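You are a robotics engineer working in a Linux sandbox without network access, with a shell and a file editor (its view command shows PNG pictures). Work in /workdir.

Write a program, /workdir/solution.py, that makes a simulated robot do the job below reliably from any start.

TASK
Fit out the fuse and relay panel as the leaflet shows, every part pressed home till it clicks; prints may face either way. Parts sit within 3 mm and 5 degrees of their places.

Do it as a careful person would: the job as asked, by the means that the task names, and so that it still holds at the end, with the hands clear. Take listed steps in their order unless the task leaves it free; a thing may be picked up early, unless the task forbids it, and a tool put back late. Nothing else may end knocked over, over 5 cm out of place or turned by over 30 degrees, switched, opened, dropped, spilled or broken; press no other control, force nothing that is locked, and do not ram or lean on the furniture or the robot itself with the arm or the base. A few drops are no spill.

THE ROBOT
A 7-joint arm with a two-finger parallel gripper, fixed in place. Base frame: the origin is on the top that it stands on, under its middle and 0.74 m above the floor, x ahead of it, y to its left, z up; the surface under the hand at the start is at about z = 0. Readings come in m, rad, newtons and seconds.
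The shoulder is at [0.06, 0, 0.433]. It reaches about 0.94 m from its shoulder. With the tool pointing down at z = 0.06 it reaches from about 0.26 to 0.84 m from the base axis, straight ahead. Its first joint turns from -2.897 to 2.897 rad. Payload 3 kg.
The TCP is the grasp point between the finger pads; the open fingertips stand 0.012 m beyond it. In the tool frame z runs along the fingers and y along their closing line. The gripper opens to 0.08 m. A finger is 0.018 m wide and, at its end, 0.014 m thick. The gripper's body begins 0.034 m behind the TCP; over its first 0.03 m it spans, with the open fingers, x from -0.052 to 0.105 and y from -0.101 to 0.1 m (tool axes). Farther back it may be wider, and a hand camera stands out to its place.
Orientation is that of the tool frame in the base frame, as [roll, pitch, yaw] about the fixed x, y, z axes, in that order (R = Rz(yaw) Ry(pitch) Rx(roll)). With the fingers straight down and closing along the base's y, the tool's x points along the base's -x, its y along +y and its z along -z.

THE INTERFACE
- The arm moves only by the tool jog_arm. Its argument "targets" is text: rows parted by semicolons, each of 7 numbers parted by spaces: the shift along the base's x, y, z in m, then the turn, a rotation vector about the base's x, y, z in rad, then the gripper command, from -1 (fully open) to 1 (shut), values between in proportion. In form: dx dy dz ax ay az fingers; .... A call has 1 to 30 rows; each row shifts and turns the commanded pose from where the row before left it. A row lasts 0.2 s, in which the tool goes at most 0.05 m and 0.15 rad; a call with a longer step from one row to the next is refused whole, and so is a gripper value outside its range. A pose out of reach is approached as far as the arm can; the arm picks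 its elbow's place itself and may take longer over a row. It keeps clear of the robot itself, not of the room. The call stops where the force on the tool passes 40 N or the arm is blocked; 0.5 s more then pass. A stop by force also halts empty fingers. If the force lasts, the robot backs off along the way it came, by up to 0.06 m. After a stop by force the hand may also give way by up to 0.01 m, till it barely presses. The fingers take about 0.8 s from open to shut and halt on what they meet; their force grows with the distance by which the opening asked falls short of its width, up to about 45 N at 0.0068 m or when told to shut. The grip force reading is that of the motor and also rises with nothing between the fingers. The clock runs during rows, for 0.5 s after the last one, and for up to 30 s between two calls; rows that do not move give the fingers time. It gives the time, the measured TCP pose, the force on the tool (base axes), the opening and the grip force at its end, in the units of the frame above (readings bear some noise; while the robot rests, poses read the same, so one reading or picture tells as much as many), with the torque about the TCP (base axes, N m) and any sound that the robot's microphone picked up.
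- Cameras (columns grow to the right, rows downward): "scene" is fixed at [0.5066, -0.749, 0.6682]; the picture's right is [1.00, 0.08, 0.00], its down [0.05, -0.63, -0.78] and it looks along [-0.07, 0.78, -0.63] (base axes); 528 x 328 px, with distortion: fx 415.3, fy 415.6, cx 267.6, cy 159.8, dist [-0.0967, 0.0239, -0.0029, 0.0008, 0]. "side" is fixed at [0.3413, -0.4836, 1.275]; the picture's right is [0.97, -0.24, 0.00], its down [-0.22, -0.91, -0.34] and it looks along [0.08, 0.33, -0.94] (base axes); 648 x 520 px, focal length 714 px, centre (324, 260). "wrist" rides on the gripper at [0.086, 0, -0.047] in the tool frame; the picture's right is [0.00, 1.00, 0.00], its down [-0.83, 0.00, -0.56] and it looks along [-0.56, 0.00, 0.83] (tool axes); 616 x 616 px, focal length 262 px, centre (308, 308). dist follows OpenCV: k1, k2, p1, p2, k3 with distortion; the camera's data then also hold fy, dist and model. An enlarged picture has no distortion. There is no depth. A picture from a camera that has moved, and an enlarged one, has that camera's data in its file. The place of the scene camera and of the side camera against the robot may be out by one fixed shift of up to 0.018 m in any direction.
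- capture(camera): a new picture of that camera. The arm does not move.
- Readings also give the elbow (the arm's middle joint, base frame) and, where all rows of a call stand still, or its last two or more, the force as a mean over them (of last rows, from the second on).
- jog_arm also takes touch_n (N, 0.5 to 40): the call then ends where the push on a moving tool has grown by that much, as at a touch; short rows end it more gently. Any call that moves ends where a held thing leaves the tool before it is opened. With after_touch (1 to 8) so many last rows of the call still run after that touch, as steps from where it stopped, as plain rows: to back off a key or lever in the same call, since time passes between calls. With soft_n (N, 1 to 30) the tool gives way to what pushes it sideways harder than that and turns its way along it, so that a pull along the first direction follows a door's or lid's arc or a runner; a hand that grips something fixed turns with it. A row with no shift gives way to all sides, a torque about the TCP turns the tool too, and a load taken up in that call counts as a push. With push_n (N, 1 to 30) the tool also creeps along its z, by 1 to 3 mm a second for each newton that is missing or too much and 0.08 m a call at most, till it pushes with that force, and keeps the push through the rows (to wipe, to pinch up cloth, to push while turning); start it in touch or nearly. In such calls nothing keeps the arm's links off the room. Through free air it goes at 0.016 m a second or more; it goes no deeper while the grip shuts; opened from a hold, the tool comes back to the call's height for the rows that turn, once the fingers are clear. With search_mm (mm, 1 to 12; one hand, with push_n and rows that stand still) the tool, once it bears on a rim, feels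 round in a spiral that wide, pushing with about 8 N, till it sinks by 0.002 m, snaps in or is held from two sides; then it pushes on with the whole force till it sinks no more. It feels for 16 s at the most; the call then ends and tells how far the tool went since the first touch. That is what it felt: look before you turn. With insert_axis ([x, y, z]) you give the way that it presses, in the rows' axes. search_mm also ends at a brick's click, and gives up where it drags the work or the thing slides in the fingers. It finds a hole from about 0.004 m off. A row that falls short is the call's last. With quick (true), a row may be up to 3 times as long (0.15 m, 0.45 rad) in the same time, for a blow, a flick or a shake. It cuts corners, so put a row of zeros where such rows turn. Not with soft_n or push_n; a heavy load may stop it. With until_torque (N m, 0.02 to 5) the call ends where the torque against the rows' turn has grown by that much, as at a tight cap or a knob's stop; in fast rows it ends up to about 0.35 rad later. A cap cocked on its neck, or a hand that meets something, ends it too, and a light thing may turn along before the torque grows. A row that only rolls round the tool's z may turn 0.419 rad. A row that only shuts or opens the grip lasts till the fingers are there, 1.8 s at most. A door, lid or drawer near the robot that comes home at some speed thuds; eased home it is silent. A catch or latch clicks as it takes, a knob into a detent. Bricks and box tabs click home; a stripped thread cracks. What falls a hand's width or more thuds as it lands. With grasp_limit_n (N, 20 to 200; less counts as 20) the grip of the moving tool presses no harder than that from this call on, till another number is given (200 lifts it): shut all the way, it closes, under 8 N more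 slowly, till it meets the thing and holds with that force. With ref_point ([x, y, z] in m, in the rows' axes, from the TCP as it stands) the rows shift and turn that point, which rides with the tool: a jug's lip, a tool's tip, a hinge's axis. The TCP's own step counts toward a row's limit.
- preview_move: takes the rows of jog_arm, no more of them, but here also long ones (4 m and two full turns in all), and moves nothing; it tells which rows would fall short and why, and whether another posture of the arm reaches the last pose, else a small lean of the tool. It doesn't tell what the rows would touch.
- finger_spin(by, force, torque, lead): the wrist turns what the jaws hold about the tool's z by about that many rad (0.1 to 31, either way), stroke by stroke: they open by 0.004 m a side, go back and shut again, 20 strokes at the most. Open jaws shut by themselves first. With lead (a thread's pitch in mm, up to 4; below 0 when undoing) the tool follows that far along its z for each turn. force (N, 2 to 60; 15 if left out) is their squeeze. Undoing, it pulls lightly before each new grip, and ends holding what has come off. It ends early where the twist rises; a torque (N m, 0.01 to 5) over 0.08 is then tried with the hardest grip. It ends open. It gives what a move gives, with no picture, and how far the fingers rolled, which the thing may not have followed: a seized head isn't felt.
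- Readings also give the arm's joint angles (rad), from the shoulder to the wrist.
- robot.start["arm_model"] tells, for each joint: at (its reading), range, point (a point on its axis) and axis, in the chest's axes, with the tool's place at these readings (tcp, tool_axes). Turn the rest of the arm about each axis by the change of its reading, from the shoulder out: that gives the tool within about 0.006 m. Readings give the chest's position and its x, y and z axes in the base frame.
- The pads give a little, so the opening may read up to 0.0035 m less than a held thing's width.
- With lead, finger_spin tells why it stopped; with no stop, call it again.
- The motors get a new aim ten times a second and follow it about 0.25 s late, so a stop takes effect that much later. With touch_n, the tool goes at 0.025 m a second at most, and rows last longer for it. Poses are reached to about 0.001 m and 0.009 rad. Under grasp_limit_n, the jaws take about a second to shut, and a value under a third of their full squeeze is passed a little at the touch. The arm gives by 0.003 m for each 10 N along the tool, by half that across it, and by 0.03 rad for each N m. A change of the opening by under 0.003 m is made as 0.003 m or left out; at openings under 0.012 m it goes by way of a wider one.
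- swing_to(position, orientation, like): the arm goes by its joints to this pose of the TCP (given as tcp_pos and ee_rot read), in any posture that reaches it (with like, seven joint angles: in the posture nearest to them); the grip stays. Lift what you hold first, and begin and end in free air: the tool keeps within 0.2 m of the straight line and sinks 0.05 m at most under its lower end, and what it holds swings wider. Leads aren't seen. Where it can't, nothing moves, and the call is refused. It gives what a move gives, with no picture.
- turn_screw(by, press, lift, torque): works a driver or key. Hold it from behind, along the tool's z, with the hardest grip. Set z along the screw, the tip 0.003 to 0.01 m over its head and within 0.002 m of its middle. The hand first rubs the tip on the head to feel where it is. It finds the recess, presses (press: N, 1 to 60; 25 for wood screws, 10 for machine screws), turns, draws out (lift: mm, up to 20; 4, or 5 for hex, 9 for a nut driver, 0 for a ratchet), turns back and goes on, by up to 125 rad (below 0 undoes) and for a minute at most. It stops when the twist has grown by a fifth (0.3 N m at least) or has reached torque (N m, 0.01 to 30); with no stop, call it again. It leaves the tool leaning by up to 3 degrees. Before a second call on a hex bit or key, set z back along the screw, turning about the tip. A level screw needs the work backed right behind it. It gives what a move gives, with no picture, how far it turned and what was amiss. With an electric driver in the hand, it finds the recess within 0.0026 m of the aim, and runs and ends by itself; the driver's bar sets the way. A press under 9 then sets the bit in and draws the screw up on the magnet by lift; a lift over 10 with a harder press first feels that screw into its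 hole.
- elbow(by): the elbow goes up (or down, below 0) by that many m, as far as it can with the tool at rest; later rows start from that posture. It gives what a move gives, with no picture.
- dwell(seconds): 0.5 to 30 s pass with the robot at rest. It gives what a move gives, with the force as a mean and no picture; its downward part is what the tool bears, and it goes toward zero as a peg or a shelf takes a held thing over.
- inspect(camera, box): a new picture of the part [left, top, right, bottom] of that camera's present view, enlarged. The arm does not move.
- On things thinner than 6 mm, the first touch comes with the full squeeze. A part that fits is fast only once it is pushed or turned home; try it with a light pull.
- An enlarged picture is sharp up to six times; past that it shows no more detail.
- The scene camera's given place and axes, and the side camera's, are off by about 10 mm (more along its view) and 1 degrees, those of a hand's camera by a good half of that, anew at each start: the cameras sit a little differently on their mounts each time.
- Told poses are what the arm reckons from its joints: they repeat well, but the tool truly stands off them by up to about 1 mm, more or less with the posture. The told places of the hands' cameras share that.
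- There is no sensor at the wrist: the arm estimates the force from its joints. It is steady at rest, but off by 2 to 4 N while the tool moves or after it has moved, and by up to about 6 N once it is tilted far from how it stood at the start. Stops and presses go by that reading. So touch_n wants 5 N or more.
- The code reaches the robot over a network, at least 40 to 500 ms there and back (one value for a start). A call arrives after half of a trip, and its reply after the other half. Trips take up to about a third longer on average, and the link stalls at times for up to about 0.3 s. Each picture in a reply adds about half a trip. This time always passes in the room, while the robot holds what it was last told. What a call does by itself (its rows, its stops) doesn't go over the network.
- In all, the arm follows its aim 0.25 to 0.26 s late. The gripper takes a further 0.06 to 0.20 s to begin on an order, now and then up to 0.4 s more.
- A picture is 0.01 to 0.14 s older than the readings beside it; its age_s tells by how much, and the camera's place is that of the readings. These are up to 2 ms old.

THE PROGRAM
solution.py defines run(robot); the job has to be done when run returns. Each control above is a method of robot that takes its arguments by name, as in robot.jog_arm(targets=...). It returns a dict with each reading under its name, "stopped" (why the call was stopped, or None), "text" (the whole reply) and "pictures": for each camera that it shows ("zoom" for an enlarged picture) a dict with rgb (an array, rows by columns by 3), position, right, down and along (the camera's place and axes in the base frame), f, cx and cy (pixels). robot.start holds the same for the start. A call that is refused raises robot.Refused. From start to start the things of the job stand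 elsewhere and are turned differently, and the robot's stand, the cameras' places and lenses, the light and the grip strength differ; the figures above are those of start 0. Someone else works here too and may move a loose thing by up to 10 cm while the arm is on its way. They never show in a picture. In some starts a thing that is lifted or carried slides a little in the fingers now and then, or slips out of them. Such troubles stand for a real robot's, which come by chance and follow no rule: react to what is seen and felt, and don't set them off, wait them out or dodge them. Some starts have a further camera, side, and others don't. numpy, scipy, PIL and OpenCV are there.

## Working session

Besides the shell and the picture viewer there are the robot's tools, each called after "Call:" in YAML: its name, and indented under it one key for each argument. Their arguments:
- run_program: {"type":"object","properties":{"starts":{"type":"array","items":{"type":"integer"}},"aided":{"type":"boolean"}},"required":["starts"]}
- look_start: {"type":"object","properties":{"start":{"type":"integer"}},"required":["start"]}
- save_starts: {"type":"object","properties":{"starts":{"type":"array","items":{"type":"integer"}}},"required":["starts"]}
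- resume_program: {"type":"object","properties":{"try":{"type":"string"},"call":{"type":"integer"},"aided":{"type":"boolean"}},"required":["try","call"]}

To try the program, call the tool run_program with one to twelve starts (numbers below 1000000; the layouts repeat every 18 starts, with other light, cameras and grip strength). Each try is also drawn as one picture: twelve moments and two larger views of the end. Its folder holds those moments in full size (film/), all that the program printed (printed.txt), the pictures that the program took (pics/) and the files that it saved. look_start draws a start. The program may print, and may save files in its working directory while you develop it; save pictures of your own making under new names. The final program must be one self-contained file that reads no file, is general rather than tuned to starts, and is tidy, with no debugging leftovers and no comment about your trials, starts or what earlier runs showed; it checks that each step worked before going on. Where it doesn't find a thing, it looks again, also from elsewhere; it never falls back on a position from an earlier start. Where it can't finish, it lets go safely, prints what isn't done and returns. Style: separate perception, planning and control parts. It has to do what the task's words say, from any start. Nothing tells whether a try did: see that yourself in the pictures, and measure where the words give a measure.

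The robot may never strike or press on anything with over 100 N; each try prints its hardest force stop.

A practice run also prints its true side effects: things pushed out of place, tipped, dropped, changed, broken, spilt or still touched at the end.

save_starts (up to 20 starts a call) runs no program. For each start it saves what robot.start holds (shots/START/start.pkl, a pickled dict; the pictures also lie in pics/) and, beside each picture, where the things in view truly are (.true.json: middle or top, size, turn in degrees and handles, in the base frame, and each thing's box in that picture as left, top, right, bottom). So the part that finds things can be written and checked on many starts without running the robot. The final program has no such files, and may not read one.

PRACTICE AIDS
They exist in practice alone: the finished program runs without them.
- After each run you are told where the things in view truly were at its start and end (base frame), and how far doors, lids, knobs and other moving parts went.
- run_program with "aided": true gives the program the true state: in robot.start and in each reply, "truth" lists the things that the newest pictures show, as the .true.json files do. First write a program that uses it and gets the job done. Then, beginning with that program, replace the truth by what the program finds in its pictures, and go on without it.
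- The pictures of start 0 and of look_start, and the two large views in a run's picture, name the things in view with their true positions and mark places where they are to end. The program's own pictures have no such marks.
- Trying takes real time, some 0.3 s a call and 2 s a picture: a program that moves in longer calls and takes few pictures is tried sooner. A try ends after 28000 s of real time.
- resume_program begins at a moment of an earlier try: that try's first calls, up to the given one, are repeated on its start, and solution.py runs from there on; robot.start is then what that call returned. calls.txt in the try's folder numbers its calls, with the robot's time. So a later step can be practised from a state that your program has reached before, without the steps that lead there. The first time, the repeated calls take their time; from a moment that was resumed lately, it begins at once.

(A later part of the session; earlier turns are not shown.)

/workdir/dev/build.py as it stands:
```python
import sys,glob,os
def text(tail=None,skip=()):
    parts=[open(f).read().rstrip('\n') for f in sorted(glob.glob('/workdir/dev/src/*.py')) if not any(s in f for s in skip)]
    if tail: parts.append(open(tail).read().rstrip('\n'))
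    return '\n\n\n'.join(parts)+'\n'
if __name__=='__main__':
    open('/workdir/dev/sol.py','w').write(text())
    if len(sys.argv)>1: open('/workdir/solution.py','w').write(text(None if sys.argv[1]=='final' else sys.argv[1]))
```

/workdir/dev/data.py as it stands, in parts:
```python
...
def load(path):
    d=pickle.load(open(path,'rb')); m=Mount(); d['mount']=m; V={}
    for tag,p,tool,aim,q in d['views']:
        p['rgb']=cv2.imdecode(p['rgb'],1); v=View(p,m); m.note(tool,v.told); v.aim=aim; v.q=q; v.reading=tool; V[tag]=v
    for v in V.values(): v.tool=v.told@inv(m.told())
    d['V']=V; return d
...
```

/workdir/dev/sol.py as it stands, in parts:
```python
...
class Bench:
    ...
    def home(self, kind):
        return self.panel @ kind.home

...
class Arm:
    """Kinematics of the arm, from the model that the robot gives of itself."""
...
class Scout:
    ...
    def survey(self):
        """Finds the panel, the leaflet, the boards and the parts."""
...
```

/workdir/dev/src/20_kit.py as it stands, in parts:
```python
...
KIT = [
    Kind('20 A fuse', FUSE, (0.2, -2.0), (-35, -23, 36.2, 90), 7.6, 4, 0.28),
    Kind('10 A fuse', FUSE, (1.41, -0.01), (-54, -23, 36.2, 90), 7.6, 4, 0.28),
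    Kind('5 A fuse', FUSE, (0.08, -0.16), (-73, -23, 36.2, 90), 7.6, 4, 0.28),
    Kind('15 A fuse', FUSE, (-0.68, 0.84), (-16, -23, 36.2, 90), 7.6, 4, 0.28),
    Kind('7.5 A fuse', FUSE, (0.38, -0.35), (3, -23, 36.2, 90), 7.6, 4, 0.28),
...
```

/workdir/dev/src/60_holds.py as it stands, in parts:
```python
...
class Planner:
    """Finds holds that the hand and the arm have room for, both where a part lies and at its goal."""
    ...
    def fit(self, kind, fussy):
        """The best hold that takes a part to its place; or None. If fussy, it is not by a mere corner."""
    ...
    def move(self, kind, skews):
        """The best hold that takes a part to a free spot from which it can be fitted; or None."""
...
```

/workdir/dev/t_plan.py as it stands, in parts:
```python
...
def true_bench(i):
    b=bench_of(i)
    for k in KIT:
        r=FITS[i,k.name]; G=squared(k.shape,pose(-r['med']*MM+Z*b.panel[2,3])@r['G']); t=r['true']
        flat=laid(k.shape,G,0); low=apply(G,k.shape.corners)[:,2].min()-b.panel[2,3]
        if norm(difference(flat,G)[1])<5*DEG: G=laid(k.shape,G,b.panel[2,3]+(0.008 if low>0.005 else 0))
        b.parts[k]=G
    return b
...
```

```bash
cd /workdir/dev; python3 build.py; cat > t_blocks.py <<'E'
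from t_plan import *
def one(i):
    start=pickle.load(open(glob.glob(f'/workdir/runs/01[56]_start{i}/survey.pkl')[0],'rb'))['start']; arm=Arm(start); q=np.array(start['joint angles'])
    b=true_bench(i); P=Planner(arm,b,q); s='%2d'%i; t0=time.time()
    for k in KIT[:7]: b.parts[k]=b.home(k); b.fitted.append(k)
    for k in KIT[7:12]:
        s+=' | '+k.name[:4]
        for n in range(4):
            h=P.fit(k,True)
            if h: s+=' F%.1f %s%.0f'%(h.cost,'xyz'[np.abs(h.local[:3,1]).argmax()],h.local[2,3]*1000); break
            h=P.move(k,(0,15))
            if not h: s+=' NONE'; break
            b.parts[k]=h.rest; s+=' M'
        b.parts[k]=b.home(k); b.fitted.append(k)
    return s+' %.0fs'%(time.time()-t0)
if __name__=='__main__':
    with mp.Pool(2) as p:
        for r in p.imap(one,list(map(int,sys.argv[1:])) or range(18)): print(r,flush=True)
E
OMP_NUM_THREADS=1 python3 t_blocks.py
```

```text
 0 | star M F1.1 x24 | lamp M M F1.0 y24 | flas M F0.9 y24 | igni M F1.0 x29 | diod F2.5 x30 4s
 1 | star M F1.1 x24 | lamp M F1.0 y24 | flas M F0.9 y24 | igni M F1.0 x29 | diod M F2.5 x30 4s
 2 | star M F1.1 x24 | lamp M F1.0 y24 | flas M F0.9 y24 | igni M F1.0 x29 | diod M F2.6 x31 4s
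 3 | star M F1.1 x24 | lamp M F1.0 y24 | flas M F0.9 y24 | igni F1.0 x29 | diod F2.5 x30 3s
 4 | star M F1.1 x24 | lamp M F1.0 y24 | flas M F0.9 y24 | igni M F1.0 x29 | diod M F2.6 x31 4s
 5 | star M F1.0 y24 | lamp M M F1.0 y24 | flas F1.0 y28 | igni M F1.0 x29 | diod M F2.5 x30 4s
 6 | star F1.1 x24 | lamp M F1.0 y24 | flas F0.9 y24 | igni M F1.0 x29 | diod F2.5 x30 2s
 7 | star M F1.1 x24 | lamp M M F1.0 y24 | flas M F0.9 y24 | igni M F0.9 y27 | diod M F2.5 x30 5s
 8 | star M F1.1 x24 | lamp M F1.0 y24 | flas M F0.9 y24 | igni M F1.0 x29 | diod M F2.5 x30 5s
 9 | star M F1.1 x24 | lamp M F1.0 y24 | flas M F0.9 y24 | igni M F1.0 x29 | diod M F2.5 x30 6s
10 | star M F1.1 x24 | lamp M M F1.0 y24 | flas M F0.9 y24 | igni M F1.0 x29 | diod M F2.5 x30 5s
11 | star M F1.1 x24 | lamp M F1.0 y24 | flas M F0.9 y24 | igni F1.1 x32 | diod F2.5 x30 3s
12 | star M F1.1 x24 | lamp M F1.0 y24 | flas M F0.9 y24 | igni M F1.0 x29 | diod M F2.5 x30 4s
13 | star M F1.0 y24 | lamp M F1.0 y24 | flas M F0.9 y24 | igni M F1.0 x29 | diod M F2.5 x30 5s
14 | star M F1.1 x24 | lamp M F1.0 y24 | flas M F0.9 y24 | igni F1.0 x29 | diod M F2.5 x30 4s
15 | star M F1.1 x24 | lamp M F1.0 y24 | flas M F0.9 y24 | igni M F1.0 x29 | diod F2.6 x31 5s
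16 | star M F1.1 x24 | lamp M M F1.0 y24 | flas M F0.9 y24 | igni M F1.0 x29 | diod M F2.5 x30 5s
17 | star M F1.1 x24 | lamp M F1.0 y24 | flas F0.9 y24 | igni F1.0 x29 | diod M F2.5 x30 3s
```

```bash
cd /workdir/dev; cat src/30_view.py src/32_scene.py src/50_arm.py
```

```text
# ======================================================================================
# Perception: pictures
# ======================================================================================

TO_TONE = np.array([[1 / 3, 1, 0], [1 / 3, -1, -1], [1 / 3, 0, 1]], np.float32)


class Mount:
    """Where the wrist camera sits on the tool: as told, and by how much that is out."""

    def __init__(self):
        self.samples = []
        self.error = np.eye(4)

    def note(self, tool, camera):
        self.samples.append(inv(tool) @ camera)

    def told(self):
        samples = np.array(self.samples)
        return pose(samples[:, :3, 3].mean(0), Rotation.from_matrix(samples[:, :3, :3]).mean().as_matrix())

    def true(self):
        return self.told() @ self.error


class View:
    """A picture with its camera."""

    def __init__(self, picture, mount=None):
        self.rgb = np.asarray(picture['rgb'])
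        axes = np.transpose([picture['right'], picture['down'], picture['along']])
        self.told = pose(picture['position'], Rotation.from_matrix(axes).as_matrix())
        self.focal = np.array([picture['f'], picture.get('fy', picture['f'])])
        self.centre = np.array([picture['cx'], picture['cy']]) - 0.5
        self.lens = picture.get('dist')
        self.mount = mount
        self.blurred = {}
        self.hidden = np.zeros(self.rgb.shape[:2], bool)

    @property
    def frame(self):
        return self.told if self.mount is None else self.told @ self.mount.error

    @property
    def eye(self):
        return self.frame[:3, 3]

    def project(self, points):
        """Columns and rows of points (..., 3); far outside the picture for those behind it."""
        frame = self.frame
        local = (points - frame[:3, 3]) @ frame[:3, :3]
        flat = local[..., :2] / np.maximum(local[..., 2:], 1e-3)
        if self.lens is not None:
            k1, k2, p1, p2, k3 = self.lens
            x, y = np.moveaxis(np.clip(flat, -1, 1), -1, 0)
            r = x * x + y * y
            gain = 1 + r * (k1 + r * (k2 + r * k3))
            flat = np.stack([x * gain + 2 * p1 * x * y + p2 * (r + 2 * x * x),
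                             y * gain + 2 * p2 * x * y + p1 * (r + 2 * y * y)], axis=-1)
        return np.where(local[..., 2:] > 1e-3, flat * self.focal + self.centre, -1e4)

    def rays(self, pixels):
        flat = (np.asarray(pixels, float) - self.centre) / self.focal
        return np.concatenate([flat, np.ones_like(flat[..., :1])], axis=-1) @ self.frame[:3, :3].T

    def pixel_size(self, place):
        return (place - self.eye) @ self.frame[:3, 2] / self.focal[0]

    def tones(self, pixels, softness):
        """Log brightness and hue at pixels, after a blur of about so many of them; nan where unseen."""
        octave = int(np.clip(np.round(2 * np.log2(max(softness, 0.7))), -1, 6))
        if octave not in self.blurred:
            self.blurred[octave] = np.dstack([cv2.GaussianBlur(self.rgb, (0, 0), 2 ** (octave / 2)),
                                              np.where(self.hidden, 0, 255).astype(np.uint8)])
        values = read(self.blurred[octave], pixels)
        tones = np.log(values[..., :3] + np.float32(3)) @ TO_TONE
        tones[values[..., 3] < 255] = np.nan
        return tones

    def hide(self, boxes):
        """From now on leave out what these boxes cover, and no more."""
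        rows, columns = np.indices(np.array(self.hidden.shape) // 6) * 6 + 3
        rays = self.rays(np.column_stack([columns.ravel(), rows.ravel()]))
        covered = ndimage.binary_dilation(boxes.block(self.eye + 0 * rays, rays).reshape(rows.shape))
        self.hidden = cv2.resize(covered.astype(np.uint8), self.hidden.shape[::-1]) > 0
        self.blurred = {}

    def window(self, grid):
        """The rows and columns of a grid that the picture takes in, or None."""
        pixels = self.project(grid.points[::4, ::4])
        inside = np.all((pixels > 0) & (pixels < self.hidden.shape[::-1]), axis=2)
        if not inside.any():
            return None
        spans = (np.flatnonzero(inside.any(axis=axis)) * 4 for axis in (1, 0))
        return tuple(slice(max(span[0] - 4, 0), span[-1] + 5) for span in spans)

    def shows(self, points, blockers):
        """Which of the points (n, 3) lie in the picture with none of the blockers before them."""
        pixels = self.project(points)
        inside = np.all((pixels > 2) & (pixels < np.array(self.rgb.shape[1::-1]) - 3), axis=1)
        inside[inside] = ~self.hidden[tuple(pixels[inside, ::-1].astype(int).T)]
        return inside & ~blockers.block(points, self.eye - points)

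    def sample(self, image, points, outside=np.nan):
        """The values of an image of this view at the places where the points show."""
        return read(np.asarray(image, np.float32), self.project(points), outside)


def read(image, pixels, outside=0):
    """The values of an image at columns and rows (..., 2)."""
    flat = pixels.reshape(-1, 2).astype(np.float32)
    sheet = np.pad(flat, ((0, -len(flat) % 512), (0, 0))).reshape(-1, 512, 2)
    values = cv2.remap(image, sheet, None, cv2.INTER_LINEAR,
                       borderMode=cv2.BORDER_CONSTANT, borderValue=(outside,) * 4)
    return values.reshape((-1,) + image.shape[2:])[:len(flat)].reshape(pixels.shape[:-1] + image.shape[2:])


class Grid:
    """A raster of points in the x-y plane of a frame."""

    def __init__(self, frame, half_x, half_y, step):
        self.frame, self.step = frame, step
        self.middle = np.round(np.array([half_x, half_y]) / step).astype(int)
        rows, columns = np.indices(2 * self.middle[::-1] + 1)
        self.points = self.place(np.stack([columns, rows], axis=-1))

    def place(self, cells):
        local = (np.asarray(cells) - self.middle) * self.step
        return local @ self.frame[:3, :2].T + self.frame[:3, 3]

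    def cell(self, points):
        return (points - self.frame[:3, 3]) @ self.frame[:3, :2] / self.step + self.middle


def blur(image, sigma):
    return cv2.GaussianBlur(np.asarray(image, np.float32), (0, 0), sigma)


def best_match(grid, evidence, pattern, reach, yaws):
    """The level pose at which a pattern fits layers of evidence on a grid best, and the score.

    pattern(x, y) gives a weight for each layer at places in the thing's own frame.
    """
    local = Grid(np.eye(4), reach, reach, grid.step).points
    best = (-np.inf, None)
    for yaw in yaws:
        x, y, _ = np.moveaxis(local @ turn(Z * yaw)[:3, :3], -1, 0)
        score = sum(cv2.filter2D(np.asarray(layer, np.float32), -1, np.asarray(weights, np.float32),
                                 borderType=cv2.BORDER_CONSTANT)
                    for layer, weights in zip(evidence, pattern(x, y)))
        _, top, _, cell = cv2.minMaxLoc(score)
        if top > best[0]:
            best = (top, pose(grid.place(cell), grid.frame[:3, :3]) @ turn(Z * yaw))
    return best[1], best[0]


def region(mask):
    """Weights that take the mean over a mask."""
    return mask / max(mask.sum(), 1)
# ======================================================================================
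# Perception: the panel and the other large things
# ======================================================================================

def spot_panel(views):
    """The rough pose of the panel: a dark block on a light table, with the leaflet behind it."""
    grid = Grid(pose((0.4, 0, 0.025)), 0.6, 0.9, 0.006)
    levels = []
    for view in views:
        level = view.sample(np.log(view.rgb.mean(axis=2) + 4), grid.points)
        levels.append(level - np.nanmedian(level))
    darkness = np.mean([np.nan_to_num(np.clip(-level, 0, 1.1), nan=0.4) for level in levels], axis=0)

    def pattern(x, y):
        inside = (np.abs(x) < 0.092) & (np.abs(y) < 0.05)
        beside = (np.abs(x) < 0.1) & (np.abs(np.abs(y) - 0.09) < 0.015)
        ends = (np.abs(np.abs(x) - 0.125) < 0.012) & (np.abs(y) < 0.06)
        return [region(inside) - 0.6 * region(beside) - 0.4 * region(ends)]

    frame, _ = best_match(grid, [darkness], pattern, 0.16, np.arange(0, 180, 5) * DEG)
    frame[2, 3] = 0
    return frame


def label_places():
    return np.column_stack([LABELS[:, :2], np.full(len(LABELS), DECK)])


def label_halves():
    return 1.75 * LABELS[:, 2:] + 0.6 * MM


def ink(view, grid):
    """Small bright marks on a dark ground, seen on a grid."""
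    grey = view.sample(view.rgb.mean(axis=2), grid.points, outside=0)
    size = int(8 * MM / grid.step) | 1
    ground = cv2.morphologyEx(grey, cv2.MORPH_OPEN, np.ones((size, size), np.uint8))
    return grey - ground, ground


def align_labels(view, panel, reach, yaws):
    """The pose near a rough one at which the labels show in a view, and how well they do."""
    grid = Grid(panel @ pose(Z * DECK), 0.1 + reach, 0.06 + reach, 0.8 * MM)
    marks, ground = ink(view, grid)
    evidence = np.clip(marks / (ground + 10), 0, 1.5) * (ground < 0.7 * np.median(view.rgb.mean(axis=2)) + 30)

    def pattern(x, y):
        offsets = np.abs(np.stack([x, y], axis=-1)[:, :, None] - LABELS[:, :2]) - label_halves()
        beyond = offsets.max(axis=3).min(axis=2)
        return [region(beyond < 0) - region((beyond > 0.8 * MM) & (beyond < 3 * MM))]

    frame, score = best_match(grid, [evidence], pattern, 0.105, yaws)
    return frame @ pose(-Z * DECK), score


def find_labels(view, panel, blockers):
    """The pixels of the labels in a view, given the panel within a few mm; nan where unseen."""
    pixels = np.full((len(LABELS), 2), np.nan)
    for n, (place, half) in enumerate(zip(label_places(), label_halves())):
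        frame = panel @ pose(place)
        outline = apply(frame, CORNERS[::2] * [*half, 0])
        rays = outline[:, None] + unit(view.eye - outline)[:, None] * np.arange(2, 90, 2)[:, None] * MM
        seen = view.project(outline)
        if seen.min() < 3 or seen.max() > len(view.rgb) - 4 or blockers.distances(rays).min() == 0:
            continue
        grid = Grid(frame, half[0] + 8 * MM, half[1] + 8 * MM, 0.2 * MM)
        marks, _ = ink(view, grid)
        local = apply(inv(frame), grid.points)[..., :2]
        filled = cv2.blur(marks, tuple((2 * half / grid.step).astype(int) | 1))
        middle = local.reshape(-1, 2)[np.argmax(filled * (np.abs(local).max(axis=2) < 4 * MM))]
        for _ in range(3):
            window = np.all(np.abs(local - middle) < half + 0.9 * MM, axis=2)
            weights = np.clip(marks[window] / (np.percentile(marks[window], 97) + 1) - 0.3, 1e-6, 0.5)
            middle = np.average(local[window], axis=0, weights=weights)
        spread = np.sqrt(np.average((local[window] - middle) ** 2, axis=0, weights=weights))
        if np.all(np.abs(spread - LABELS[n, 2:]) < 0.08 * LABELS[n, 2:] + 0.1 * MM):
            pixels[n] = view.project(apply(frame, np.array([[*middle, 0]])))[0]
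    return pixels


def label_errors(view, pixels, panel, shake):
    """How far the labels seen lie from those of the panel, in mm at their distance.

    The camera is taken to stand off its place by shake (mm and mrad), which counts as an error too.
    """
    local = apply(inv(nudged(view.frame, shake * MM)) @ panel, label_places())
    errors = (local[:, :2] / local[:, 2:] - (pixels - view.centre) / view.focal) * local[:, 2:] / MM
    return np.concatenate([errors[~np.isnan(pixels[:, 0])].ravel(), shake * [0.25, 0.25, 0.25, 0.1, 0.1, 0.1]])


def sight_panel(view, panel, blockers):
    """The panel's pose as the arm reckons places in the posture of a view; None if too few labels show."""
    pixels = find_labels(view, panel, blockers)
    if np.sum(~np.isnan(pixels[:, 0])) < 3:
        return None
    shake = least_squares(lambda values: label_errors(view, pixels, panel, values), np.zeros(6), loss='cauchy', f_scale=0.3).x
    return view.frame @ inv(nudged(view.frame, shake * MM)) @ panel


def calibrate(views, panel, mount):
    """Finds the camera's error on its mount along with the panel's pose; gives that and the misfit."""
    def state(values):
        mount.error = nudged(np.eye(4), values[:6] * MM)
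        return nudged(panel, np.array([*values[6:9], 0, 0, values[9]]) * MM)

    def errors(values):
        frame = state(values)
        shakes = values[10:].reshape(-1, 6)
        seen = [label_errors(view, pixels, frame, shake) for view, pixels, shake in zip(views, found, shakes)]
        return np.concatenate(seen + [values[:6] * 0.006, values[8:9] * 0.1])

    values = np.zeros(10 + 6 * len(views))
    rough = [align_labels(view, panel, 0.035, np.arange(-3, 4, 1.5) * DEG)[0] for view in views]
    for loss, scale in (('soft_l1', 1.0), ('cauchy', 0.15)):
        found = [find_labels(view, frame, PANEL.at(frame)) for view, frame in zip(views, rough)]
        values = least_squares(errors, values, loss=loss, f_scale=scale, ftol=1e-5).x
        rough = [state(values)] * len(views)
    seen = sum(np.sum(~np.isnan(pixels[:, 0])) >= 6 for pixels in found)
    return rough[0], np.percentile(np.abs(errors(values)), 85) * MM if seen >= 4 else np.inf
# ======================================================================================
# Planning: the arm
# ======================================================================================

PALM = (Boxes.spanning((-21, 21, -102, 102, -60, -34), (-33, 33, -104, 104, -108, -42),
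                       (-52, -20, -40, 40, -100, -45))
        + Boxes.spanning((-15, 15, -18, 18, -14, 14)).at(pose((0.091, 0, -0.0635)) @ turn(-Y * 34 * DEG))
        + Boxes.spanning((20, 85, -10, 10, -105, -62)))
STAND = Boxes.spanning((-200, 149, -135, 218, 66, 104), (-130, 110, -90, 150, 0, 66),
                       (-100, 105, -100, 100, 100, 240), (-20, 137, -75, 75, 100, 400), (-190, -130, 140, 200, 100, 1100))


def fingers(opening, shut_to=None):
    """The fingers at an opening, or all that they sweep as they close to shut_to."""
    outer, inner = opening / 2 / MM, (opening if shut_to is None else shut_to) / 2 / MM
    steps = ((9, 14.3, -6, 12), (9, 18.5, -13, -6), (10, 23, -20, -13), (11, 31, -34, -20))
    return Boxes.spanning(*[(-half, half, side * inner, side * (outer + thick), z0, z1)
                            for side in (-1, 1) for half, thick, z0, z1 in steps])


def steps_between(start, goal, spacing):
    """Postures on the straight way from one to another, up to and with the last."""
    return np.linspace(start, goal, int(np.abs(goal - start).max() / spacing) + 2)[1:]


def straight_wrist(joints):
    return abs(joints[5]) < 0.13


def way_through(start, goal, lures, clear):
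    """Postures that lead from one to another by clear legs; or None. Trees grow from both ends toward the lures."""
    trees = [[start]], [[goal]]
    for n, lure in enumerate(lures):
        own, other = trees[n % 2], trees[1 - n % 2]
        branch = min(own, key=lambda path: norm(path[-1] - lure))
        tip = branch[-1] + (lure - branch[-1]) * min(0.7 / norm(lure - branch[-1]), 1)
        if not straight_wrist(tip) and clear(branch[-1], tip):
            own.append(branch + [tip])
            rest = min(other, key=lambda path: norm(path[-1] - tip))
            if clear(tip, rest[-1]):
                return (own[-1] + rest[::-1])[::1 - 2 * (n % 2)]
    return None


def shortened(path, clear):
    """The postures after the first that a path cannot do without."""
    if len(path) == 1:
        return []
    onward = next(n for n in range(len(path) - 1, 0, -1) if n == 1 or clear(path[0], path[n]))
    return [path[onward]] + shortened(path[onward:], clear)


class Arm:
    """Kinematics of the arm, from the model that the robot gives of itself."""

    def __init__(self, start):
        model = start['arm_model']
        chest = pose(start['chest position'], np.transpose(start['chest axes']))
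        self.rest = np.array(model['at'])
        self.low, self.high = np.array(model['range']).T
        self.points = apply(chest, np.array(model['point']))
        self.axes = unit(np.array(model['axis']) @ chest[:3, :3].T)
        self.tool = chest @ pose(model['tcp'], Rotation.from_matrix(np.transpose(model['tool_axes'])).as_matrix())
        self.cross = np.cross(np.eye(3), self.axes[:, None])
        self.shoulder, self.refused = self.points[1], []
        elbow, wrist, flange = self.points[[3, 5, 6]]
        upper, bend, fore, side, along = self.axes[2:]
        head = flange - along * ((flange - wrist) @ along)
        balls = [(2, self.shoulder + upper * 0.23, 0.065), (2, elbow - bend * 0.05, 0.066), (3, elbow + bend * 0.05, 0.066),
                 (4, wrist - fore * 0.30, 0.06), (4, wrist - fore * 0.23, 0.06),
                 (4, wrist - fore * 0.17 + side * 0.045, 0.05), (4, wrist - fore * 0.12 + side * 0.08, 0.04),
                 (4, wrist - fore * 0.06 + side * 0.085, 0.045), (4, wrist + side * 0.07, 0.062),
                 (5, wrist, 0.06), (5, head - along * 0.035, 0.06), (5, head + along * 0.02, 0.058),
                 (6, head + along * 0.075, 0.058)]
        self.ball_links, self.ball_centres, self.ball_radii = map(np.array, zip(*balls))

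    def links(self, joints):
        """How each link has moved since the rest posture, for a stack of postures."""
        angle = (joints - self.rest)[..., None, None]
        spin = np.eye(3) + np.sin(angle) * self.cross + (1 - np.cos(angle)) * (self.cross @ self.cross)
        moves = pose(self.points - np.einsum('njab,jb->nja', spin, self.points), spin)
        for j in range(1, 7):
            moves[:, j] = moves[:, j - 1] @ moves[:, j]
        return moves

    def tools(self, joints):
        return self.links(np.atleast_2d(joints))[:, 6] @ self.tool

    def jacobians(self, joints):
        """The tool's poses, and how they change with the joints (turns weighted by a lever)."""
        moves = self.links(joints)
        tools = moves[:, 6] @ self.tool
        axes = np.einsum('njab,jb->nja', moves[..., :3, :3], self.axes)
        points = np.einsum('njab,jb->nja', moves[..., :3, :3], self.points) + moves[..., :3, 3]
        rows = np.concatenate([np.cross(axes, tools[:, None, :3, 3] - points), 0.25 * axes], axis=2)
        return tools, np.swapaxes(rows, 1, 2)

    def solve(self, goals, seeds, steps=12, swivel=None):
        """Postures near the seeds that put the tool at the goals, and which of them do."""
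        joints = np.array(seeds, float)
        for step in range(steps + 1):
            tools, jacobian = self.jacobians(joints)
            shift, spin = difference(goals, tools)
            error = np.concatenate([shift, 0.25 * spin], axis=1)
            if step == steps:
                break
            damping = 2e-5 + 0.1 * np.sum(error ** 2, axis=1)[:, None, None]
            wish = np.zeros_like(joints)
            if swivel is not None and step < steps - 6:
                wish[:, 2] = 0.3 * (swivel - joints[:, 2])
                wish += np.maximum(self.low + 0.35 - joints, 0) - np.maximum(joints - self.high + 0.35, 0)
                error -= np.einsum('nij,nj->ni', jacobian, wish)
            square = jacobian @ np.swapaxes(jacobian, 1, 2) + damping * np.eye(6)
            change = wish + np.einsum('nij,ni->nj', jacobian, np.linalg.solve(square, error[..., None])[..., 0])
            change *= 0.5 / np.maximum(np.abs(change).max(axis=1, keepdims=True), 0.5)
            joints = np.clip(joints + change, self.low + 0.04, self.high - 0.04)
        return joints, norm(error, axis=1) < 0.0005

    def postures(self, goals):
        """Several elbow-up postures for each goal: the goal's index and the joints."""
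        starts = ((0, 0, 0.5), (0.5, -1.3, 0.8), (-0.5, 1.3, 0.8), (0.3, 2.2, 0.7), (-0.3, -2.2, 0.7))
        index = np.repeat(np.arange(len(goals)), len(starts))
        wrists = goals[index, :3, 3] - 0.2 * goals[index, :3, 2] - self.shoulder
        reach = np.clip(norm(wrists[:, :2], axis=1), 0.3, 0.75)
        seeds = np.zeros((len(index), 7))
        seeds[:, [2, 4, 5]] = np.tile(starts, (len(goals), 1))
        seeds[:, 1], seeds[:, 3] = 2.4 * reach - 0.7, 3.7 - 3.2 * reach
        seeds[:, 0] = heading(wrists) - seeds[:, 2] * np.cos(seeds[:, 1])
        left = np.swapaxes(self.tools(seeds)[:, :3, :3], 1, 2) @ goals[index, :3, :3]
        middle = (self.low[6] + self.high[6]) / 2
        roll = np.arctan2(left[:, 1, 0] - left[:, 0, 1], left[:, 0, 0] + left[:, 1, 1])
        seeds[:, 6] = middle + wrapped(roll - middle)
        joints, reached = self.solve(goals[index], seeds, steps=26, swivel=seeds[:, 2].copy())
        return index[reached], joints[reached]

    def strain(self, joints):
        """How ill a posture is suited to fine moves, or how like one that the arm did not take."""
        slack = np.minimum(joints - self.low, self.high - joints)
        weakest = np.linalg.svd(self.jacobians(joints)[1], compute_uv=False)[:, -1]
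        return (np.sum(np.maximum(0.35 - slack, 0) ** 2, axis=1) * 30 + 0.4 * joints[:, 2] ** 2
                + 0.08 * joints[:, 4] ** 2 + np.maximum(0.07 - weakest, 0) * 30
                + sum(3 * np.exp(-norm(joints - other, axis=1) / 0.6) for other in self.refused))

    def clearance(self, joints, obstacles):
        """The least gap between the obstacles and the links."""
        moves = self.links(joints)[:, self.ball_links]
        centres = np.einsum('nkab,kb->nka', moves[..., :3, :3], self.ball_centres) + moves[..., :3, 3]
        return (obstacles.distances(centres).min(axis=2) - self.ball_radii).min(axis=1)

    def route(self, start, goal, hand, obstacles, margin):
        """Postures that lead clear of the obstacles to the goal, which is the last of them; or None."""
        def gaps(joints):
            return np.minimum(self.clearance(joints, obstacles), obstacles.clearance(hand, self.tools(joints)))

        def clear(a, b):
            joints = steps_between(a, b, 0.04)
            tools = self.tools(joints)[:, :3, 3]
            wanted = [gap - 0.003 + 0.15 * norm(tools - end, axis=1) for gap, end in zip(end_gaps, ends)]
            return np.all(gaps(joints) >= np.minimum(np.minimum(*wanted), margin))

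        end_gaps, ends = gaps(np.array([start, goal])), self.tools([start, goal])[:, :3, 3]
        if clear(start, goal):
            return [goal]
        chance, spreads = np.random.default_rng(0), np.linspace(0.2, 1, 1200)[:, None]
        lures = start + chance.uniform(0, 1, spreads.shape) * (goal - start) + chance.normal(0, spreads, (len(spreads), 7))
        lures = np.clip(lures, self.low + 0.1, self.high - 0.1)
        path = way_through(start, goal, lures[gaps(lures) >= margin], clear)
        return path and shortened(path, clear)
```

```bash
cd /workdir/dev; cat src/34_fit.py src/36_survey.py
```

```text
# ======================================================================================
# Perception: fitting a part to pictures
# ======================================================================================

TONE_WEIGHTS = np.array([1.0, 1.0, 0.7], np.float32)


class Likeness:
    """Tells how well tones go with a hue, which glare may wash out toward grey."""

    darkest = 1.0

    def __init__(self, hue, table):
        self.hue, self.table = np.array(hue, float), table
        self.vivid = norm(self.hue - GREY) > 0.4

    def __call__(self, tones):
        u, v = tones[..., 1] - self.table[1], tones[..., 2] - self.table[2]
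        du, dv = self.hue - GREY
        along = ((u - GREY[0]) * du + (v - GREY[1]) * dv) / (du * du + dv * dv + 1e-6)
        along = np.clip(along, np.clip(0.4 / (np.hypot(du, dv) + 1e-6), 0.35, 0.8), 1.4)
        miss = (u - GREY[0] - along * du) ** 2 + (v - GREY[1] - along * dv) ** 2
        near = np.exp(-miss / (2 * (0.045 + 0.13 * along * np.hypot(du, dv)) ** 2))
        return near * (1 - 0.85 * np.exp(-(u * u + v * v) / (2 * 0.055 ** 2)))

    def rules_out(self, shape, frame, views):
        """Whether the place of a pale part is as dark as the panel, whose sockets resemble such parts."""
        points = apply(frame, shape.middle + CORNERS * shape.size / 4)
        levels = np.array([view.tones(view.project(points), 2)[:, 0] for view in views if not self.vivid])
        return np.sum(levels < self.table[0] - self.darkest) > np.sum(levels > self.table[0] - self.darkest)


class Haze(Likeness):
    """The likeness to the clear cover, which is greener than any mix of the table's hue with grey, and never dark."""

    darkest = 0.6

    def __call__(self, tones):
        level, u, v = np.moveaxis(tones - self.table, -1, 0)
        return (np.clip((-0.92 * u - 0.4 * v) / 0.02 - 0.6, 0, 1) * np.clip((level + self.darkest) / 0.25 + 0.4, 0, 1)
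                * np.clip(3 - np.hypot(u - self.hue[0], v - self.hue[1]) / 0.05, 0, 1))


def likeness_to(kind, table):
    return (Haze if kind.shape is COVER else Likeness)(kind.hue, table)


class Strangeness:
    """Tells how far tones are from having the table's hue."""

    vivid = False

    def __init__(self, table):
        self.table = table

    def __call__(self, tones):
        return np.clip(norm(tones[..., 1:] - self.table[1:], axis=-1) / 0.04 - 0.9, 0, 1)


def level_tones(views, grid):
    """For each view that takes in some of a grid: that window of the grid and the tones there."""
    for view in views:
        window = view.window(grid)
        if window is not None:
            points = grid.points[window]
            yield window, view.tones(view.project(points), 0.6 * grid.step / view.pixel_size(points.mean(axis=(0, 1))))


def level_evidence(views, grid, likeness):
    """What the views agree on at a grid's level: the lie of edges (as a doubled angle) and the hue."""
    total = np.zeros(grid.points.shape[:2] + (4,), np.float32)
    for window, tones in level_tones(views, grid):
        dx, dy = (cv2.Sobel(tones, -1, *order, scale=1 / 8) * TONE_WEIGHTS for order in ((1, 0), (0, 1)))
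        xx, yy, xy = (np.einsum('ijk,ijk->ij', *pair) for pair in ((dx, dx), (dy, dy), (dx, dy)))
        strength = xx + yy + 0.025 ** 2
        layers = np.dstack([(xx - yy) / strength, 2 * xy / strength, likeness(tones), np.ones_like(xx)])
        total[window] += np.where(np.isfinite(strength + tones[..., 0])[..., None], layers, 0)
    return total[..., :3] / np.maximum(total[..., 3:], 1)


def face_template(sides, yaw, step, reach):
    """Weights for the layers of level_evidence that answer to a rectangle."""
    cells = np.arange(-reach, reach + 1, dtype=np.float32) * step
    x = cells * np.cos(yaw) + cells[:, None] * np.sin(yaw)
    y = cells[:, None] * np.cos(yaw) - cells * np.sin(yaw)
    x, y = np.abs(x) - sides[0] / 2, np.abs(y) - sides[1] / 2
    beyond = np.maximum(x, y)
    rim = region(np.maximum(1 - np.abs(beyond) / (1.3 * step), 0)) * np.sign(x - y)
    hue = region(beyond < 0) - 0.7 * region((beyond > 2 * step) & (beyond < 5 * step))
    return np.dstack([rim * np.cos(2 * yaw), rim * np.sin(2 * yaw), 0.7 * hue]).astype(np.float32)


def rests(shape):
    """The ways in which a shape may lie, as turns, with a quarter turn and its head up or down."""
    if shape is COVER:
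        return [np.eye(4), turn(X * np.pi / 2)]
    lying = [turn(X * np.pi / 2), turn(Y * np.pi / 2)]
    return lying[:1 if shape in (BUNG, FUSE) else 2] + [turn(X * np.pi)]


def commonness(shape, frame):
    """The cover seldom lies on its narrow side."""
    return 0.7 if shape is COVER and abs(frame[2, 2]) < 0.7 else 1


def face_matches(sides, likeness, views, zone, halves, level, step, count):
    """The best level poses of a rectangle within a zone, with their scores; no two of them alike."""
    cells = int(norm(sides[:2]) / 2 / step) + 6
    yaws = np.linspace(0, np.pi, int(np.clip(max(sides[:2]) / step, 16, 60)), endpoint=False)
    grid = Grid(pose(Z * (level - zone[2, 3])) @ zone, *(np.array(halves) + cells * step), step)
    evidence = level_evidence(views, grid, likeness)
    scores = np.array([cv2.matchTemplate(evidence, face_template(sides, yaw, step, cells), cv2.TM_CCORR)
                       for yaw in yaws])
    found, apart = [], int(0.6 * max(sides[:2]) / step)
    for _ in range(count):
        n, row, column = np.unravel_index(scores.argmax(), scores.shape)
        frame = pose(grid.place((column + cells, row + cells)), zone[:3, :3]) @ turn(Z * yaws[n])
        found.append((scores[n, row, column], frame))
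        scores[np.abs(wrapped(2 * (yaws - yaws[n]))) < 1.8,
               max(row - apart, 0):row + apart, max(column - apart, 0):column + apart] = -1
    return found


def rough_poses(shape, likeness, views, zone, halves, floors, step, count):
    """Poses within a zone at which a top face of the shape shows, best first, with their scores."""
    found = []
    for rest, floor in itertools.product(rests(shape), floors):
        sides = np.abs(rest[:3, :3]) @ shape.size
        top = sides[2] * (0.5 if shape is BUNG and rest[2, 2] > -0.5 else 1)
        for score, frame in face_matches(sides, likeness, views, zone, halves, floor + top, step, count):
            frame = frame @ pose(Z * (sides[2] / 2 - top)) @ rest @ pose(-shape.middle)
            found.append((score * commonness(shape, frame), frame))
    distinct = []
    for score, frame in ranked(found):
        if not any(alike(shape, frame, other) for _, other in distinct):
            distinct.append((score, frame))
    return distinct


def alike(shape, one, other):
    """Whether the shape's body takes up about the same room at two poses."""
    return (norm(middle(shape, one) - middle(shape, other)) < 0.5 * shape.size.max()
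            and np.abs(np.sum(one[:3, :3] * other[:3, :3], axis=0)).min() > 0.85)


class Profiles:
    """How strongly the pictures show an edge, at offsets across each edge of a shape at a pose."""

    def __init__(self, shape, likeness, frame, views, blockers, reach):
        self.reach, self.step, self.pinned = reach, reach / 12, shape.on_pin.any()
        wide = np.arange(-15, 16) * self.step
        views = [view for view in views if view.shows(apply(frame, shape.points[::8]), Boxes()).any()]
        rows, strengths, marks = [np.zeros((0, 6 + 2 * len(views)))], [np.zeros((0, 25))], [np.zeros((0, 2), bool)]
        for n, view in enumerate(views):
            edges = shape.edges(apply(inv(frame), view.eye[None])[0])
            shown = view.shows(apply(frame, edges[0]), blockers)
            if not shown.any():
                continue
            places, alongs, across, rim, pin = (item[shown] for item in edges)
            pixels, right, ahead = view.project(apply(frame, places + np.array([0 * across, across, alongs]) * MM))
            pixels = (pixels[:, None, None] + (right - pixels)[:, None, None] * wide[:, None] / MM
                      + (ahead - pixels)[:, None, None] * np.array([-0.6, 0, 0.6])[:, None, None])
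            tones = view.tones(pixels, 0.6 * self.step / view.pixel_size(frame[:3, 3])).mean(axis=1)
            hue = likeness(tones)
            change = norm((tones[:, 4:-2] - tones[:, 2:-4]) * TONE_WEIGHTS, axis=2)
            inside, outside = hue[:, :-6], hue[:, 6:]
            fitting = np.where(pin[:, None], 1 - 0.8 * likeness.vivid * np.maximum(inside, outside),
                               np.where(rim[:, None], 0.15 + 0.85 * inside * (1 - 0.8 * likeness.vivid * outside),
                                        0.1 + 0.5 * np.minimum(inside, outside)))
            strengths.append(np.nan_to_num(change / (change + 0.1) * fitting))
            seen_as = np.zeros((len(places), len(views), 2))
            seen_as[:, n] = across @ frame[:3, :3].T @ view.frame[:3, :2]
            rows.append(np.column_stack([across, np.cross(places - shape.middle, across),
                                         seen_as.reshape(len(places), -1)]))
            marks.append(np.column_stack([rim, pin]))
        self.rows, self.strengths = np.concatenate(rows), np.concatenate(strengths)
        self.rim, self.pin = np.concatenate(marks).T

    def search(self, spreads):
        """The small move of the shape that puts most of its edges on strong ones, by sampling."""
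        chance = np.random.default_rng(0)
        mean, root = np.zeros(6), np.diag(spreads)
        starts = np.arange(len(self.rows)) * 25
        for _ in range(6):
            moves = mean + chance.normal(size=(150, 6)) @ root.T
            cells = np.clip(moves @ self.rows[:, :6].T / self.step + 12.5, 0, 24).astype(int)
            scores = self.strengths.ravel()[cells + starts].mean(axis=1) - 0.001 * np.sum((moves / spreads) ** 2, axis=1)
            best = moves[np.argsort(scores)[-20:]]
            mean, root = best.mean(axis=0), np.linalg.cholesky(np.cov(best.T) + 0.15 * root @ root.T)
        return mean

    def peaks(self, expected, spread):
        """The offset and the strength of the best edge near the expected offset of each point."""
        level, offsets = self.strengths, np.arange(-11, 12) * self.step
        crest = (level[:, 1:-1] >= level[:, :-2]) & (level[:, 1:-1] > level[:, 2:])
        nearness = np.exp(-((offsets - expected[:, None]) / spread) ** 2 / 2)
        index, each = np.argmax(level[:, 1:-1] * crest * nearness, axis=1), np.arange(len(level))
        before, top, after = (level[each, index + k] for k in range(3))
        between = np.clip(0.5 * (after - before) / np.maximum(2 * top - before - after, 1e-6), -0.5, 0.5)
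        return offsets[index] + between * self.step, top * crest[each, index]

    def polish(self, give):
        """The small move that puts the edges on their nearest peaks, and how well each then lies.

        Each camera may be a little off its place.
        """
        move = np.zeros(self.rows.shape[1])
        prior = np.diag(np.array([*give, *[0.3 * MM] * (len(move) - 6)]) ** -2.0)
        for spread in np.array([0.4, 0.3, 0.25, 0.2]) * self.reach:
            offsets, strengths = self.peaks(self.rows @ move, spread)
            support = strengths / (1 + ((offsets - self.rows @ move) / spread) ** 2) ** 2
            weights = support / (0.4 * self.reach) ** 2
            move = np.linalg.solve(self.rows.T @ (self.rows * weights[:, None]) + prior,
                                   self.rows.T @ (weights * offsets))
        return move[:6], support

    def score(self, support):
        """Sums up how well the edges lie.

        The outline counts only as far as it shows on all sides; pins that are out of sight count as middling.
        """
        def mean(among, unseen=0.0):
            return (np.sum(support * among) + 5 * unseen) / (among.sum() + 5)

        outline = self.rim & ~self.pin
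        facing = np.concatenate([self.rows[:, :3], -self.rows[:, :3]], axis=1).argmax(axis=1)
        sides = [outline & (facing == n) for n in range(6)]
        weakest = sorted(mean(side) for side in sides if side.sum() > 0.04 * outline.sum())[:2]
        return ((mean(outline) + sum(weakest) / 2) / 2 + 0.7 * mean(~self.rim & ~self.pin)
                + 0.5 * mean(self.pin, 0.5 * self.pinned * mean(outline)))


def fit_pose(shape, likeness, frame, views, blockers, reaches, give=(5 * MM,) * 3 + (0.3,) * 3):
    """The pose near a given one at which the shape's edges lie on those of the pictures, after its score.

    give tells how far the pose may be out along and about each of the shape's axes.
    """
    levers = np.array([1, 1, 1, *(norm(shape.size * (1 - np.eye(3)), axis=1) / 2)])
    for reach in reaches:
        profiles = Profiles(shape, likeness, frame, views, blockers, reach)
        if not len(profiles.rows):
            return 0, frame
        if reach > 1.5 * MM:
            move = profiles.search(np.minimum(0.35 * reach / levers, give))
            support = profiles.peaks(profiles.rows[:, :6] @ move, 0.15 * reach)
            support = support[1] / (1 + ((support[0] - profiles.rows[:, :6] @ move) / (0.15 * reach)) ** 2) ** 2
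        else:
            move, support = profiles.polish(give)
        frame = moved(shape, frame, move)
    return profiles.score(support), frame


def best(fits):
    return max(fits, key=lambda fit: fit[0])


def ranked(fits):
    return sorted(fits, key=lambda fit: -fit[0])


def reversals(shape, frame):
    """The turns, in a shape's own axes, that leave it as it lies or put it end for end."""
    return [0 * Z] if shape is COVER else [0 * Z, np.pi * (X if abs(frame[2, 0]) > 0.7 else Y)]


def locate(shape, likeness, seeds, views, blockers, credence):
    """The best credible fit from rough poses, which may be end for end, on the wrong side or propped up."""
    def fit(frame, spin, reaches):
        score, frame = fit_pose(shape, likeness, moved(shape, frame, [0, 0, 0, *spin]), views, blockers, reaches)
        return 0 if likeness.rules_out(shape, frame, views) else score * credence(shape, frame), frame

    fits = [fit(frame, spin, (5 * MM, 2.5 * MM)) for frame in seeds for spin in reversals(shape, frame)]
    for _, frame in ranked(fits)[:2]:
        for axis in np.eye(3)[np.argsort(np.abs(frame[2, :3]))[:2]]:
            lean = 0.35 * 0.03 / max(norm(shape.size * (1 - axis)), 0.03)
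            fits += [fit(frame, axis * lean * side, (5 * MM, 5 * MM, 2.5 * MM)) for side in (-1, 1)]
    _, frame = best(fits)
    square = shape is not BUNG and abs(shape.size[0] - shape.size[1]) < 4.5 * MM
    return best(fit(frame, spin, (4 * MM, 2 * MM, 1.2 * MM, 1.2 * MM))
                for spin in reversals(shape, frame) + [Z * np.pi / 2] * int(square))
# ======================================================================================
# Perception: the survey of the bench
# ======================================================================================

FAINT = 0.04
LEVEL = (0.05, 0.05, 0.001, 0.002, 0.002, 0.2)


def table_tone(views, panel):
    seen = [tones.reshape(-1, 3) for _, tones in level_tones(views, Grid(panel @ pose(-Y * 0.08), 0.4, 0.2, 0.005))]
    return np.nanmedian(np.concatenate(seen), axis=0)


def find_leaflet(views, panel, table):
    """The leaflet stands behind the panel: a wide stretch without the table's hue."""
    grid = Grid(panel @ pose((0, 0.22, 0)), 0.5, 0.14, 0.004)
    paper = level_evidence(views, grid, Strangeness(table))[..., 2]

    def pattern(x, y):
        return [region((np.abs(x) < 0.2) & (y > 0) & (y < 0.03))
                - region((np.abs(x) < 0.2) & (y < 0) & (y > -0.03))
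                - 0.5 * region((np.abs(np.abs(x) - 0.24) < 0.02) & (np.abs(y - 0.01) < 0.01))]

    frame, score = best_match(grid, [paper], pattern, 0.27, np.arange(-30, 31, 2) * DEG)
    if score < 0.3:
        return None
    return fit_pose(PAGE, Strangeness(table), frame, views, Boxes(), (0.025, 0.012, 0.005), LEVEL)[1]


def holder_contrast(board, frame, views, grey):
    """By how much more edges show on a board's holders than between them."""
    grid = Grid(frame @ pose(Z * board.size[2]), 0.08, 0.065, 0.0015)
    edges = norm(level_evidence(views, grid, grey)[..., :2], axis=2)
    away = board.solid[1:].at(frame).distances(grid.points).min(axis=2)
    return edges[away < 0.001].mean() - edges[away > 0.005].mean()


def find_boards(views, panel, table):
    """The poses of the two boards that the parts came on."""
    grey = Likeness(GREY, table)
    fits = []
    for _, rough in face_matches(BOARDS[0].size, grey, views, panel, (0.45, 0.32), 0.008, 0.004, 6):
        rough[2, 3] = panel[2, 3]
        if norm(rough[:2, 3] - panel[:2, 3]) > 0.12:
            for (n, board), yaw in itertools.product(enumerate(BOARDS), (0, np.pi)):
                score, frame = fit_pose(board, grey, rough @ turn(Z * yaw), views, Boxes(), (0.01, 0.004), LEVEL)
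                fits.append((score + holder_contrast(board, frame, views, grey), frame, n))
    boards = {}
    for score, frame, n in ranked(fits):
        if score > 0.4 and n not in boards and all(norm(frame[:2, 3] - at[:2, 3]) > 0.12 for at in boards.values()):
            boards[n] = frame
    return boards


def hue_spots(kind, likeness, views, zone, halves, count):
    """The middles of the most marked patches of a part's hue and size."""
    grid = Grid(pose(Z * (0.6 * kind.shape.size.min() + 0.004)) @ zone, *halves, 0.002)
    total = np.zeros(grid.points.shape[:2] + (2,), np.float32)
    for window, tones in level_tones(views, grid):
        hue = likeness(tones)
        total[window] += np.dstack([np.nan_to_num(hue), np.isfinite(hue)])
    hue, size = total[..., 0] / np.maximum(total[..., 1], 1), kind.shape.size.max() / grid.step
    patches = blur(hue, 0.22 * size) - blur(hue, 0.7 * size)
    peaks = np.argwhere((patches == ndimage.maximum_filter(patches, int(size))) & (patches > 0.02))
    peaks = peaks[np.argsort(-patches[tuple(peaks.T)])][:count]
    return grid.place(peaks[:, ::-1]) * [1, 1, 0] + Z * zone[2, 3]


def candidates(kind, table, views, zone, halves, fixtures, credence):
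    """Poses within a zone at which a part may lie, best first, with their scores."""
    shape, likeness = kind.shape, likeness_to(kind, table)
    step = np.clip(shape.size.max() / 15, 1.0 * MM, 2.2 * MM)
    floors = zone[2, 3] + np.array([0, 0.008])
    if (likeness.vivid or shape is FUSE) and min(halves) > 0.04:
        reach = [0.008 + 0.2 * shape.size.max()] * 2
        rough = [pair for spot in hue_spots(kind, likeness, views, zone, halves, 4 if likeness.vivid else 20)
                 for pair in rough_poses(shape, likeness, views, pose(spot), reach, floors, step, 2)]
    else:
        rough = rough_poses(shape, likeness, views, zone, halves, floors, step, 25 if min(halves) > 0.04 else 3)
    rough = [(score, frame) for score, frame in ranked(rough)
             if fixtures.clearance(shape.body, frame[None])[0] > -0.0085 and not likeness.rules_out(shape, frame, views)]
    fits = []
    for score, frame in rough[:8 if likeness.vivid else 16]:
        fit, frame = best(fit_pose(shape, likeness, moved(shape, frame, [0, 0, 0, *spin]), views, fixtures.grown(-MM),
                                   (6 * MM, 3 * MM)) for spin in reversals(shape, frame))
        afloat = np.clip(min(underside(shape, frame), fixtures.clearance(shape.solid, frame[None])[0]), 0, 1)
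        fits.append((fit * score * credence(shape, raised(frame, 2 * MM)) / (1 + (afloat / 0.01) ** 2), frame))
    return fits


def assign(options):
    """For each kind one of its scored poses, or none: the likeliest choice in which no two overlap."""
    beam = [(1.0, {})]
    for kind, fits in sorted(options.items(), key=lambda item: -item[0].shape.size.prod()):
        frames, grown = np.array([frame for _, frame in fits]).reshape(-1, 4, 4), []
        for total, chosen in beam:
            taken = sum((other.shape.body.at(frame) for other, (_, frame) in chosen.items()), Boxes())
            free = np.flatnonzero(taken.clearance(kind.shape.body, frames) > -2.5 * MM)
            grown += [(total * fits[n][0], {**chosen, kind: fits[n]}) for n in free[:3]] + [(total * FAINT, chosen)]
        beam = sorted(grown, key=lambda state: -state[0])[:40]
    return beam[0][1]


def pinpoint(kind, table, views, guess, floor, blockers, credence):
    """The best fit of a part in close pictures of the place where it is thought to lie."""
    shape, likeness = kind.shape, likeness_to(kind, table)
    step = np.clip(shape.size.max() / 25, 0.7 * MM, 2 * MM)
    rough = rough_poses(shape, likeness, views, pose(middle(shape, guess)), [0.04 if shape is COVER else 0.016] * 2,
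                        floor + np.array([0, 0.008]), step, 2)
    seeds = [guess] + [frame for _, frame in rough if credence(shape, frame) > 0.2][:3]
    if shape is not COVER:
        return locate(shape, likeness, seeds, views, blockers, credence)
    seeds += [guess @ pose(X * shift) for shift in np.arange(-60, 61, 8) * MM]
    score, frame = locate(shape, likeness, seeds, views, blockers, credence)
    return score, lid_side(views, frame)


def lid_side(views, frame):
    """The pose of a cover that lies flat, turned over if need be: its lid is paler and bluer than its clear walls."""
    over = moved(COVER, frame, [0, 0, 0, np.pi, 0, 0])
    upright, upturned = (frame, over) if frame[2, 2] > 0 else (over, frame)
    face = Grid(np.eye(4), *(COVER.size[:2] / 2 - 2 * MM), MM).points.reshape(-1, 3)
    leads, weights = [], []
    for view in views:
        eye, tints = apply(inv(upright), view.eye[None])[0], []
        for own, other in ((COVER.size[2], 0), (0, COVER.size[2])):
            points = face + Z * own
            beyond = points + (eye - points) * (other - own) / (eye[2] - own)
            alone = np.any(np.abs(beyond[:, :2]) > COVER.size[:2] / 2 + MM, axis=1)
            tint = view.tones(view.project(apply(upright, points)), 1) @ [0.5, -1, 1]
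            tints.append(tint[alone & np.isfinite(tint)])
        if min(map(len, tints)) > 50:
            leads.append(np.median(tints[0]) - np.median(tints[1]))
            weights.append(min(map(len, tints)))
    if upright[2, 2] < 0.8 or not leads:
        return frame
    return upright if np.average(leads, weights=weights) > 0.03 else upturned


def settled(kind, table, views, fit, floors, blockers):
    """The pose of a fitted part: flat on one of the floors, if that explains the pictures about as well."""
    shape, (score, frame) = kind.shape, fit
    frame = squared(shape, frame)
    flat = laid(shape, frame, min(floors, key=lambda floor: abs(floor - underside(shape, frame))))
    tilt = norm(difference(flat, frame)[1])
    if tilt > 10 * DEG or abs(middle(shape, flat)[2] - middle(shape, frame)[2]) > 3 * MM:
        return frame
    flat_score, refitted = refit(kind, table, views, flat, blockers, (2 * MM, 1.2 * MM, 1.2 * MM))
    if flat_score < 0.85 * score and tilt * norm(shape.size) > 2.6 * MM:
        return frame
    return laid(shape, refitted, underside(shape, flat))


def refit(kind, table, views, frame, blockers, reaches):
    """The fit of a part that may have shifted and turned on its floor."""
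    up = np.abs(frame[2, :3])
    give = np.concatenate([(3 - 2.8 * up) * MM, 0.004 + 0.1 * up])
    return fit_pose(kind.shape, likeness_to(kind, table), frame, views, blockers, reaches, give)


def slide_in_hand(kind, table, view, local):
    """How far a part has shifted and turned between the fingers, in its own axes."""
    across, centre = np.abs(local[:3, 1]), pose(kind.shape.middle)
    give = np.concatenate([(3 - 2.9 * across) * MM, 0.004 + 0.12 * across])
    _, frame = fit_pose(kind.shape, likeness_to(kind, table), view.tool @ inv(local), [view], Boxes(),
                        (5 * MM, 2.5 * MM, 1.2 * MM, 0.8 * MM), give)
    return difference(local @ inv(view.tool) @ frame @ centre, centre)
```

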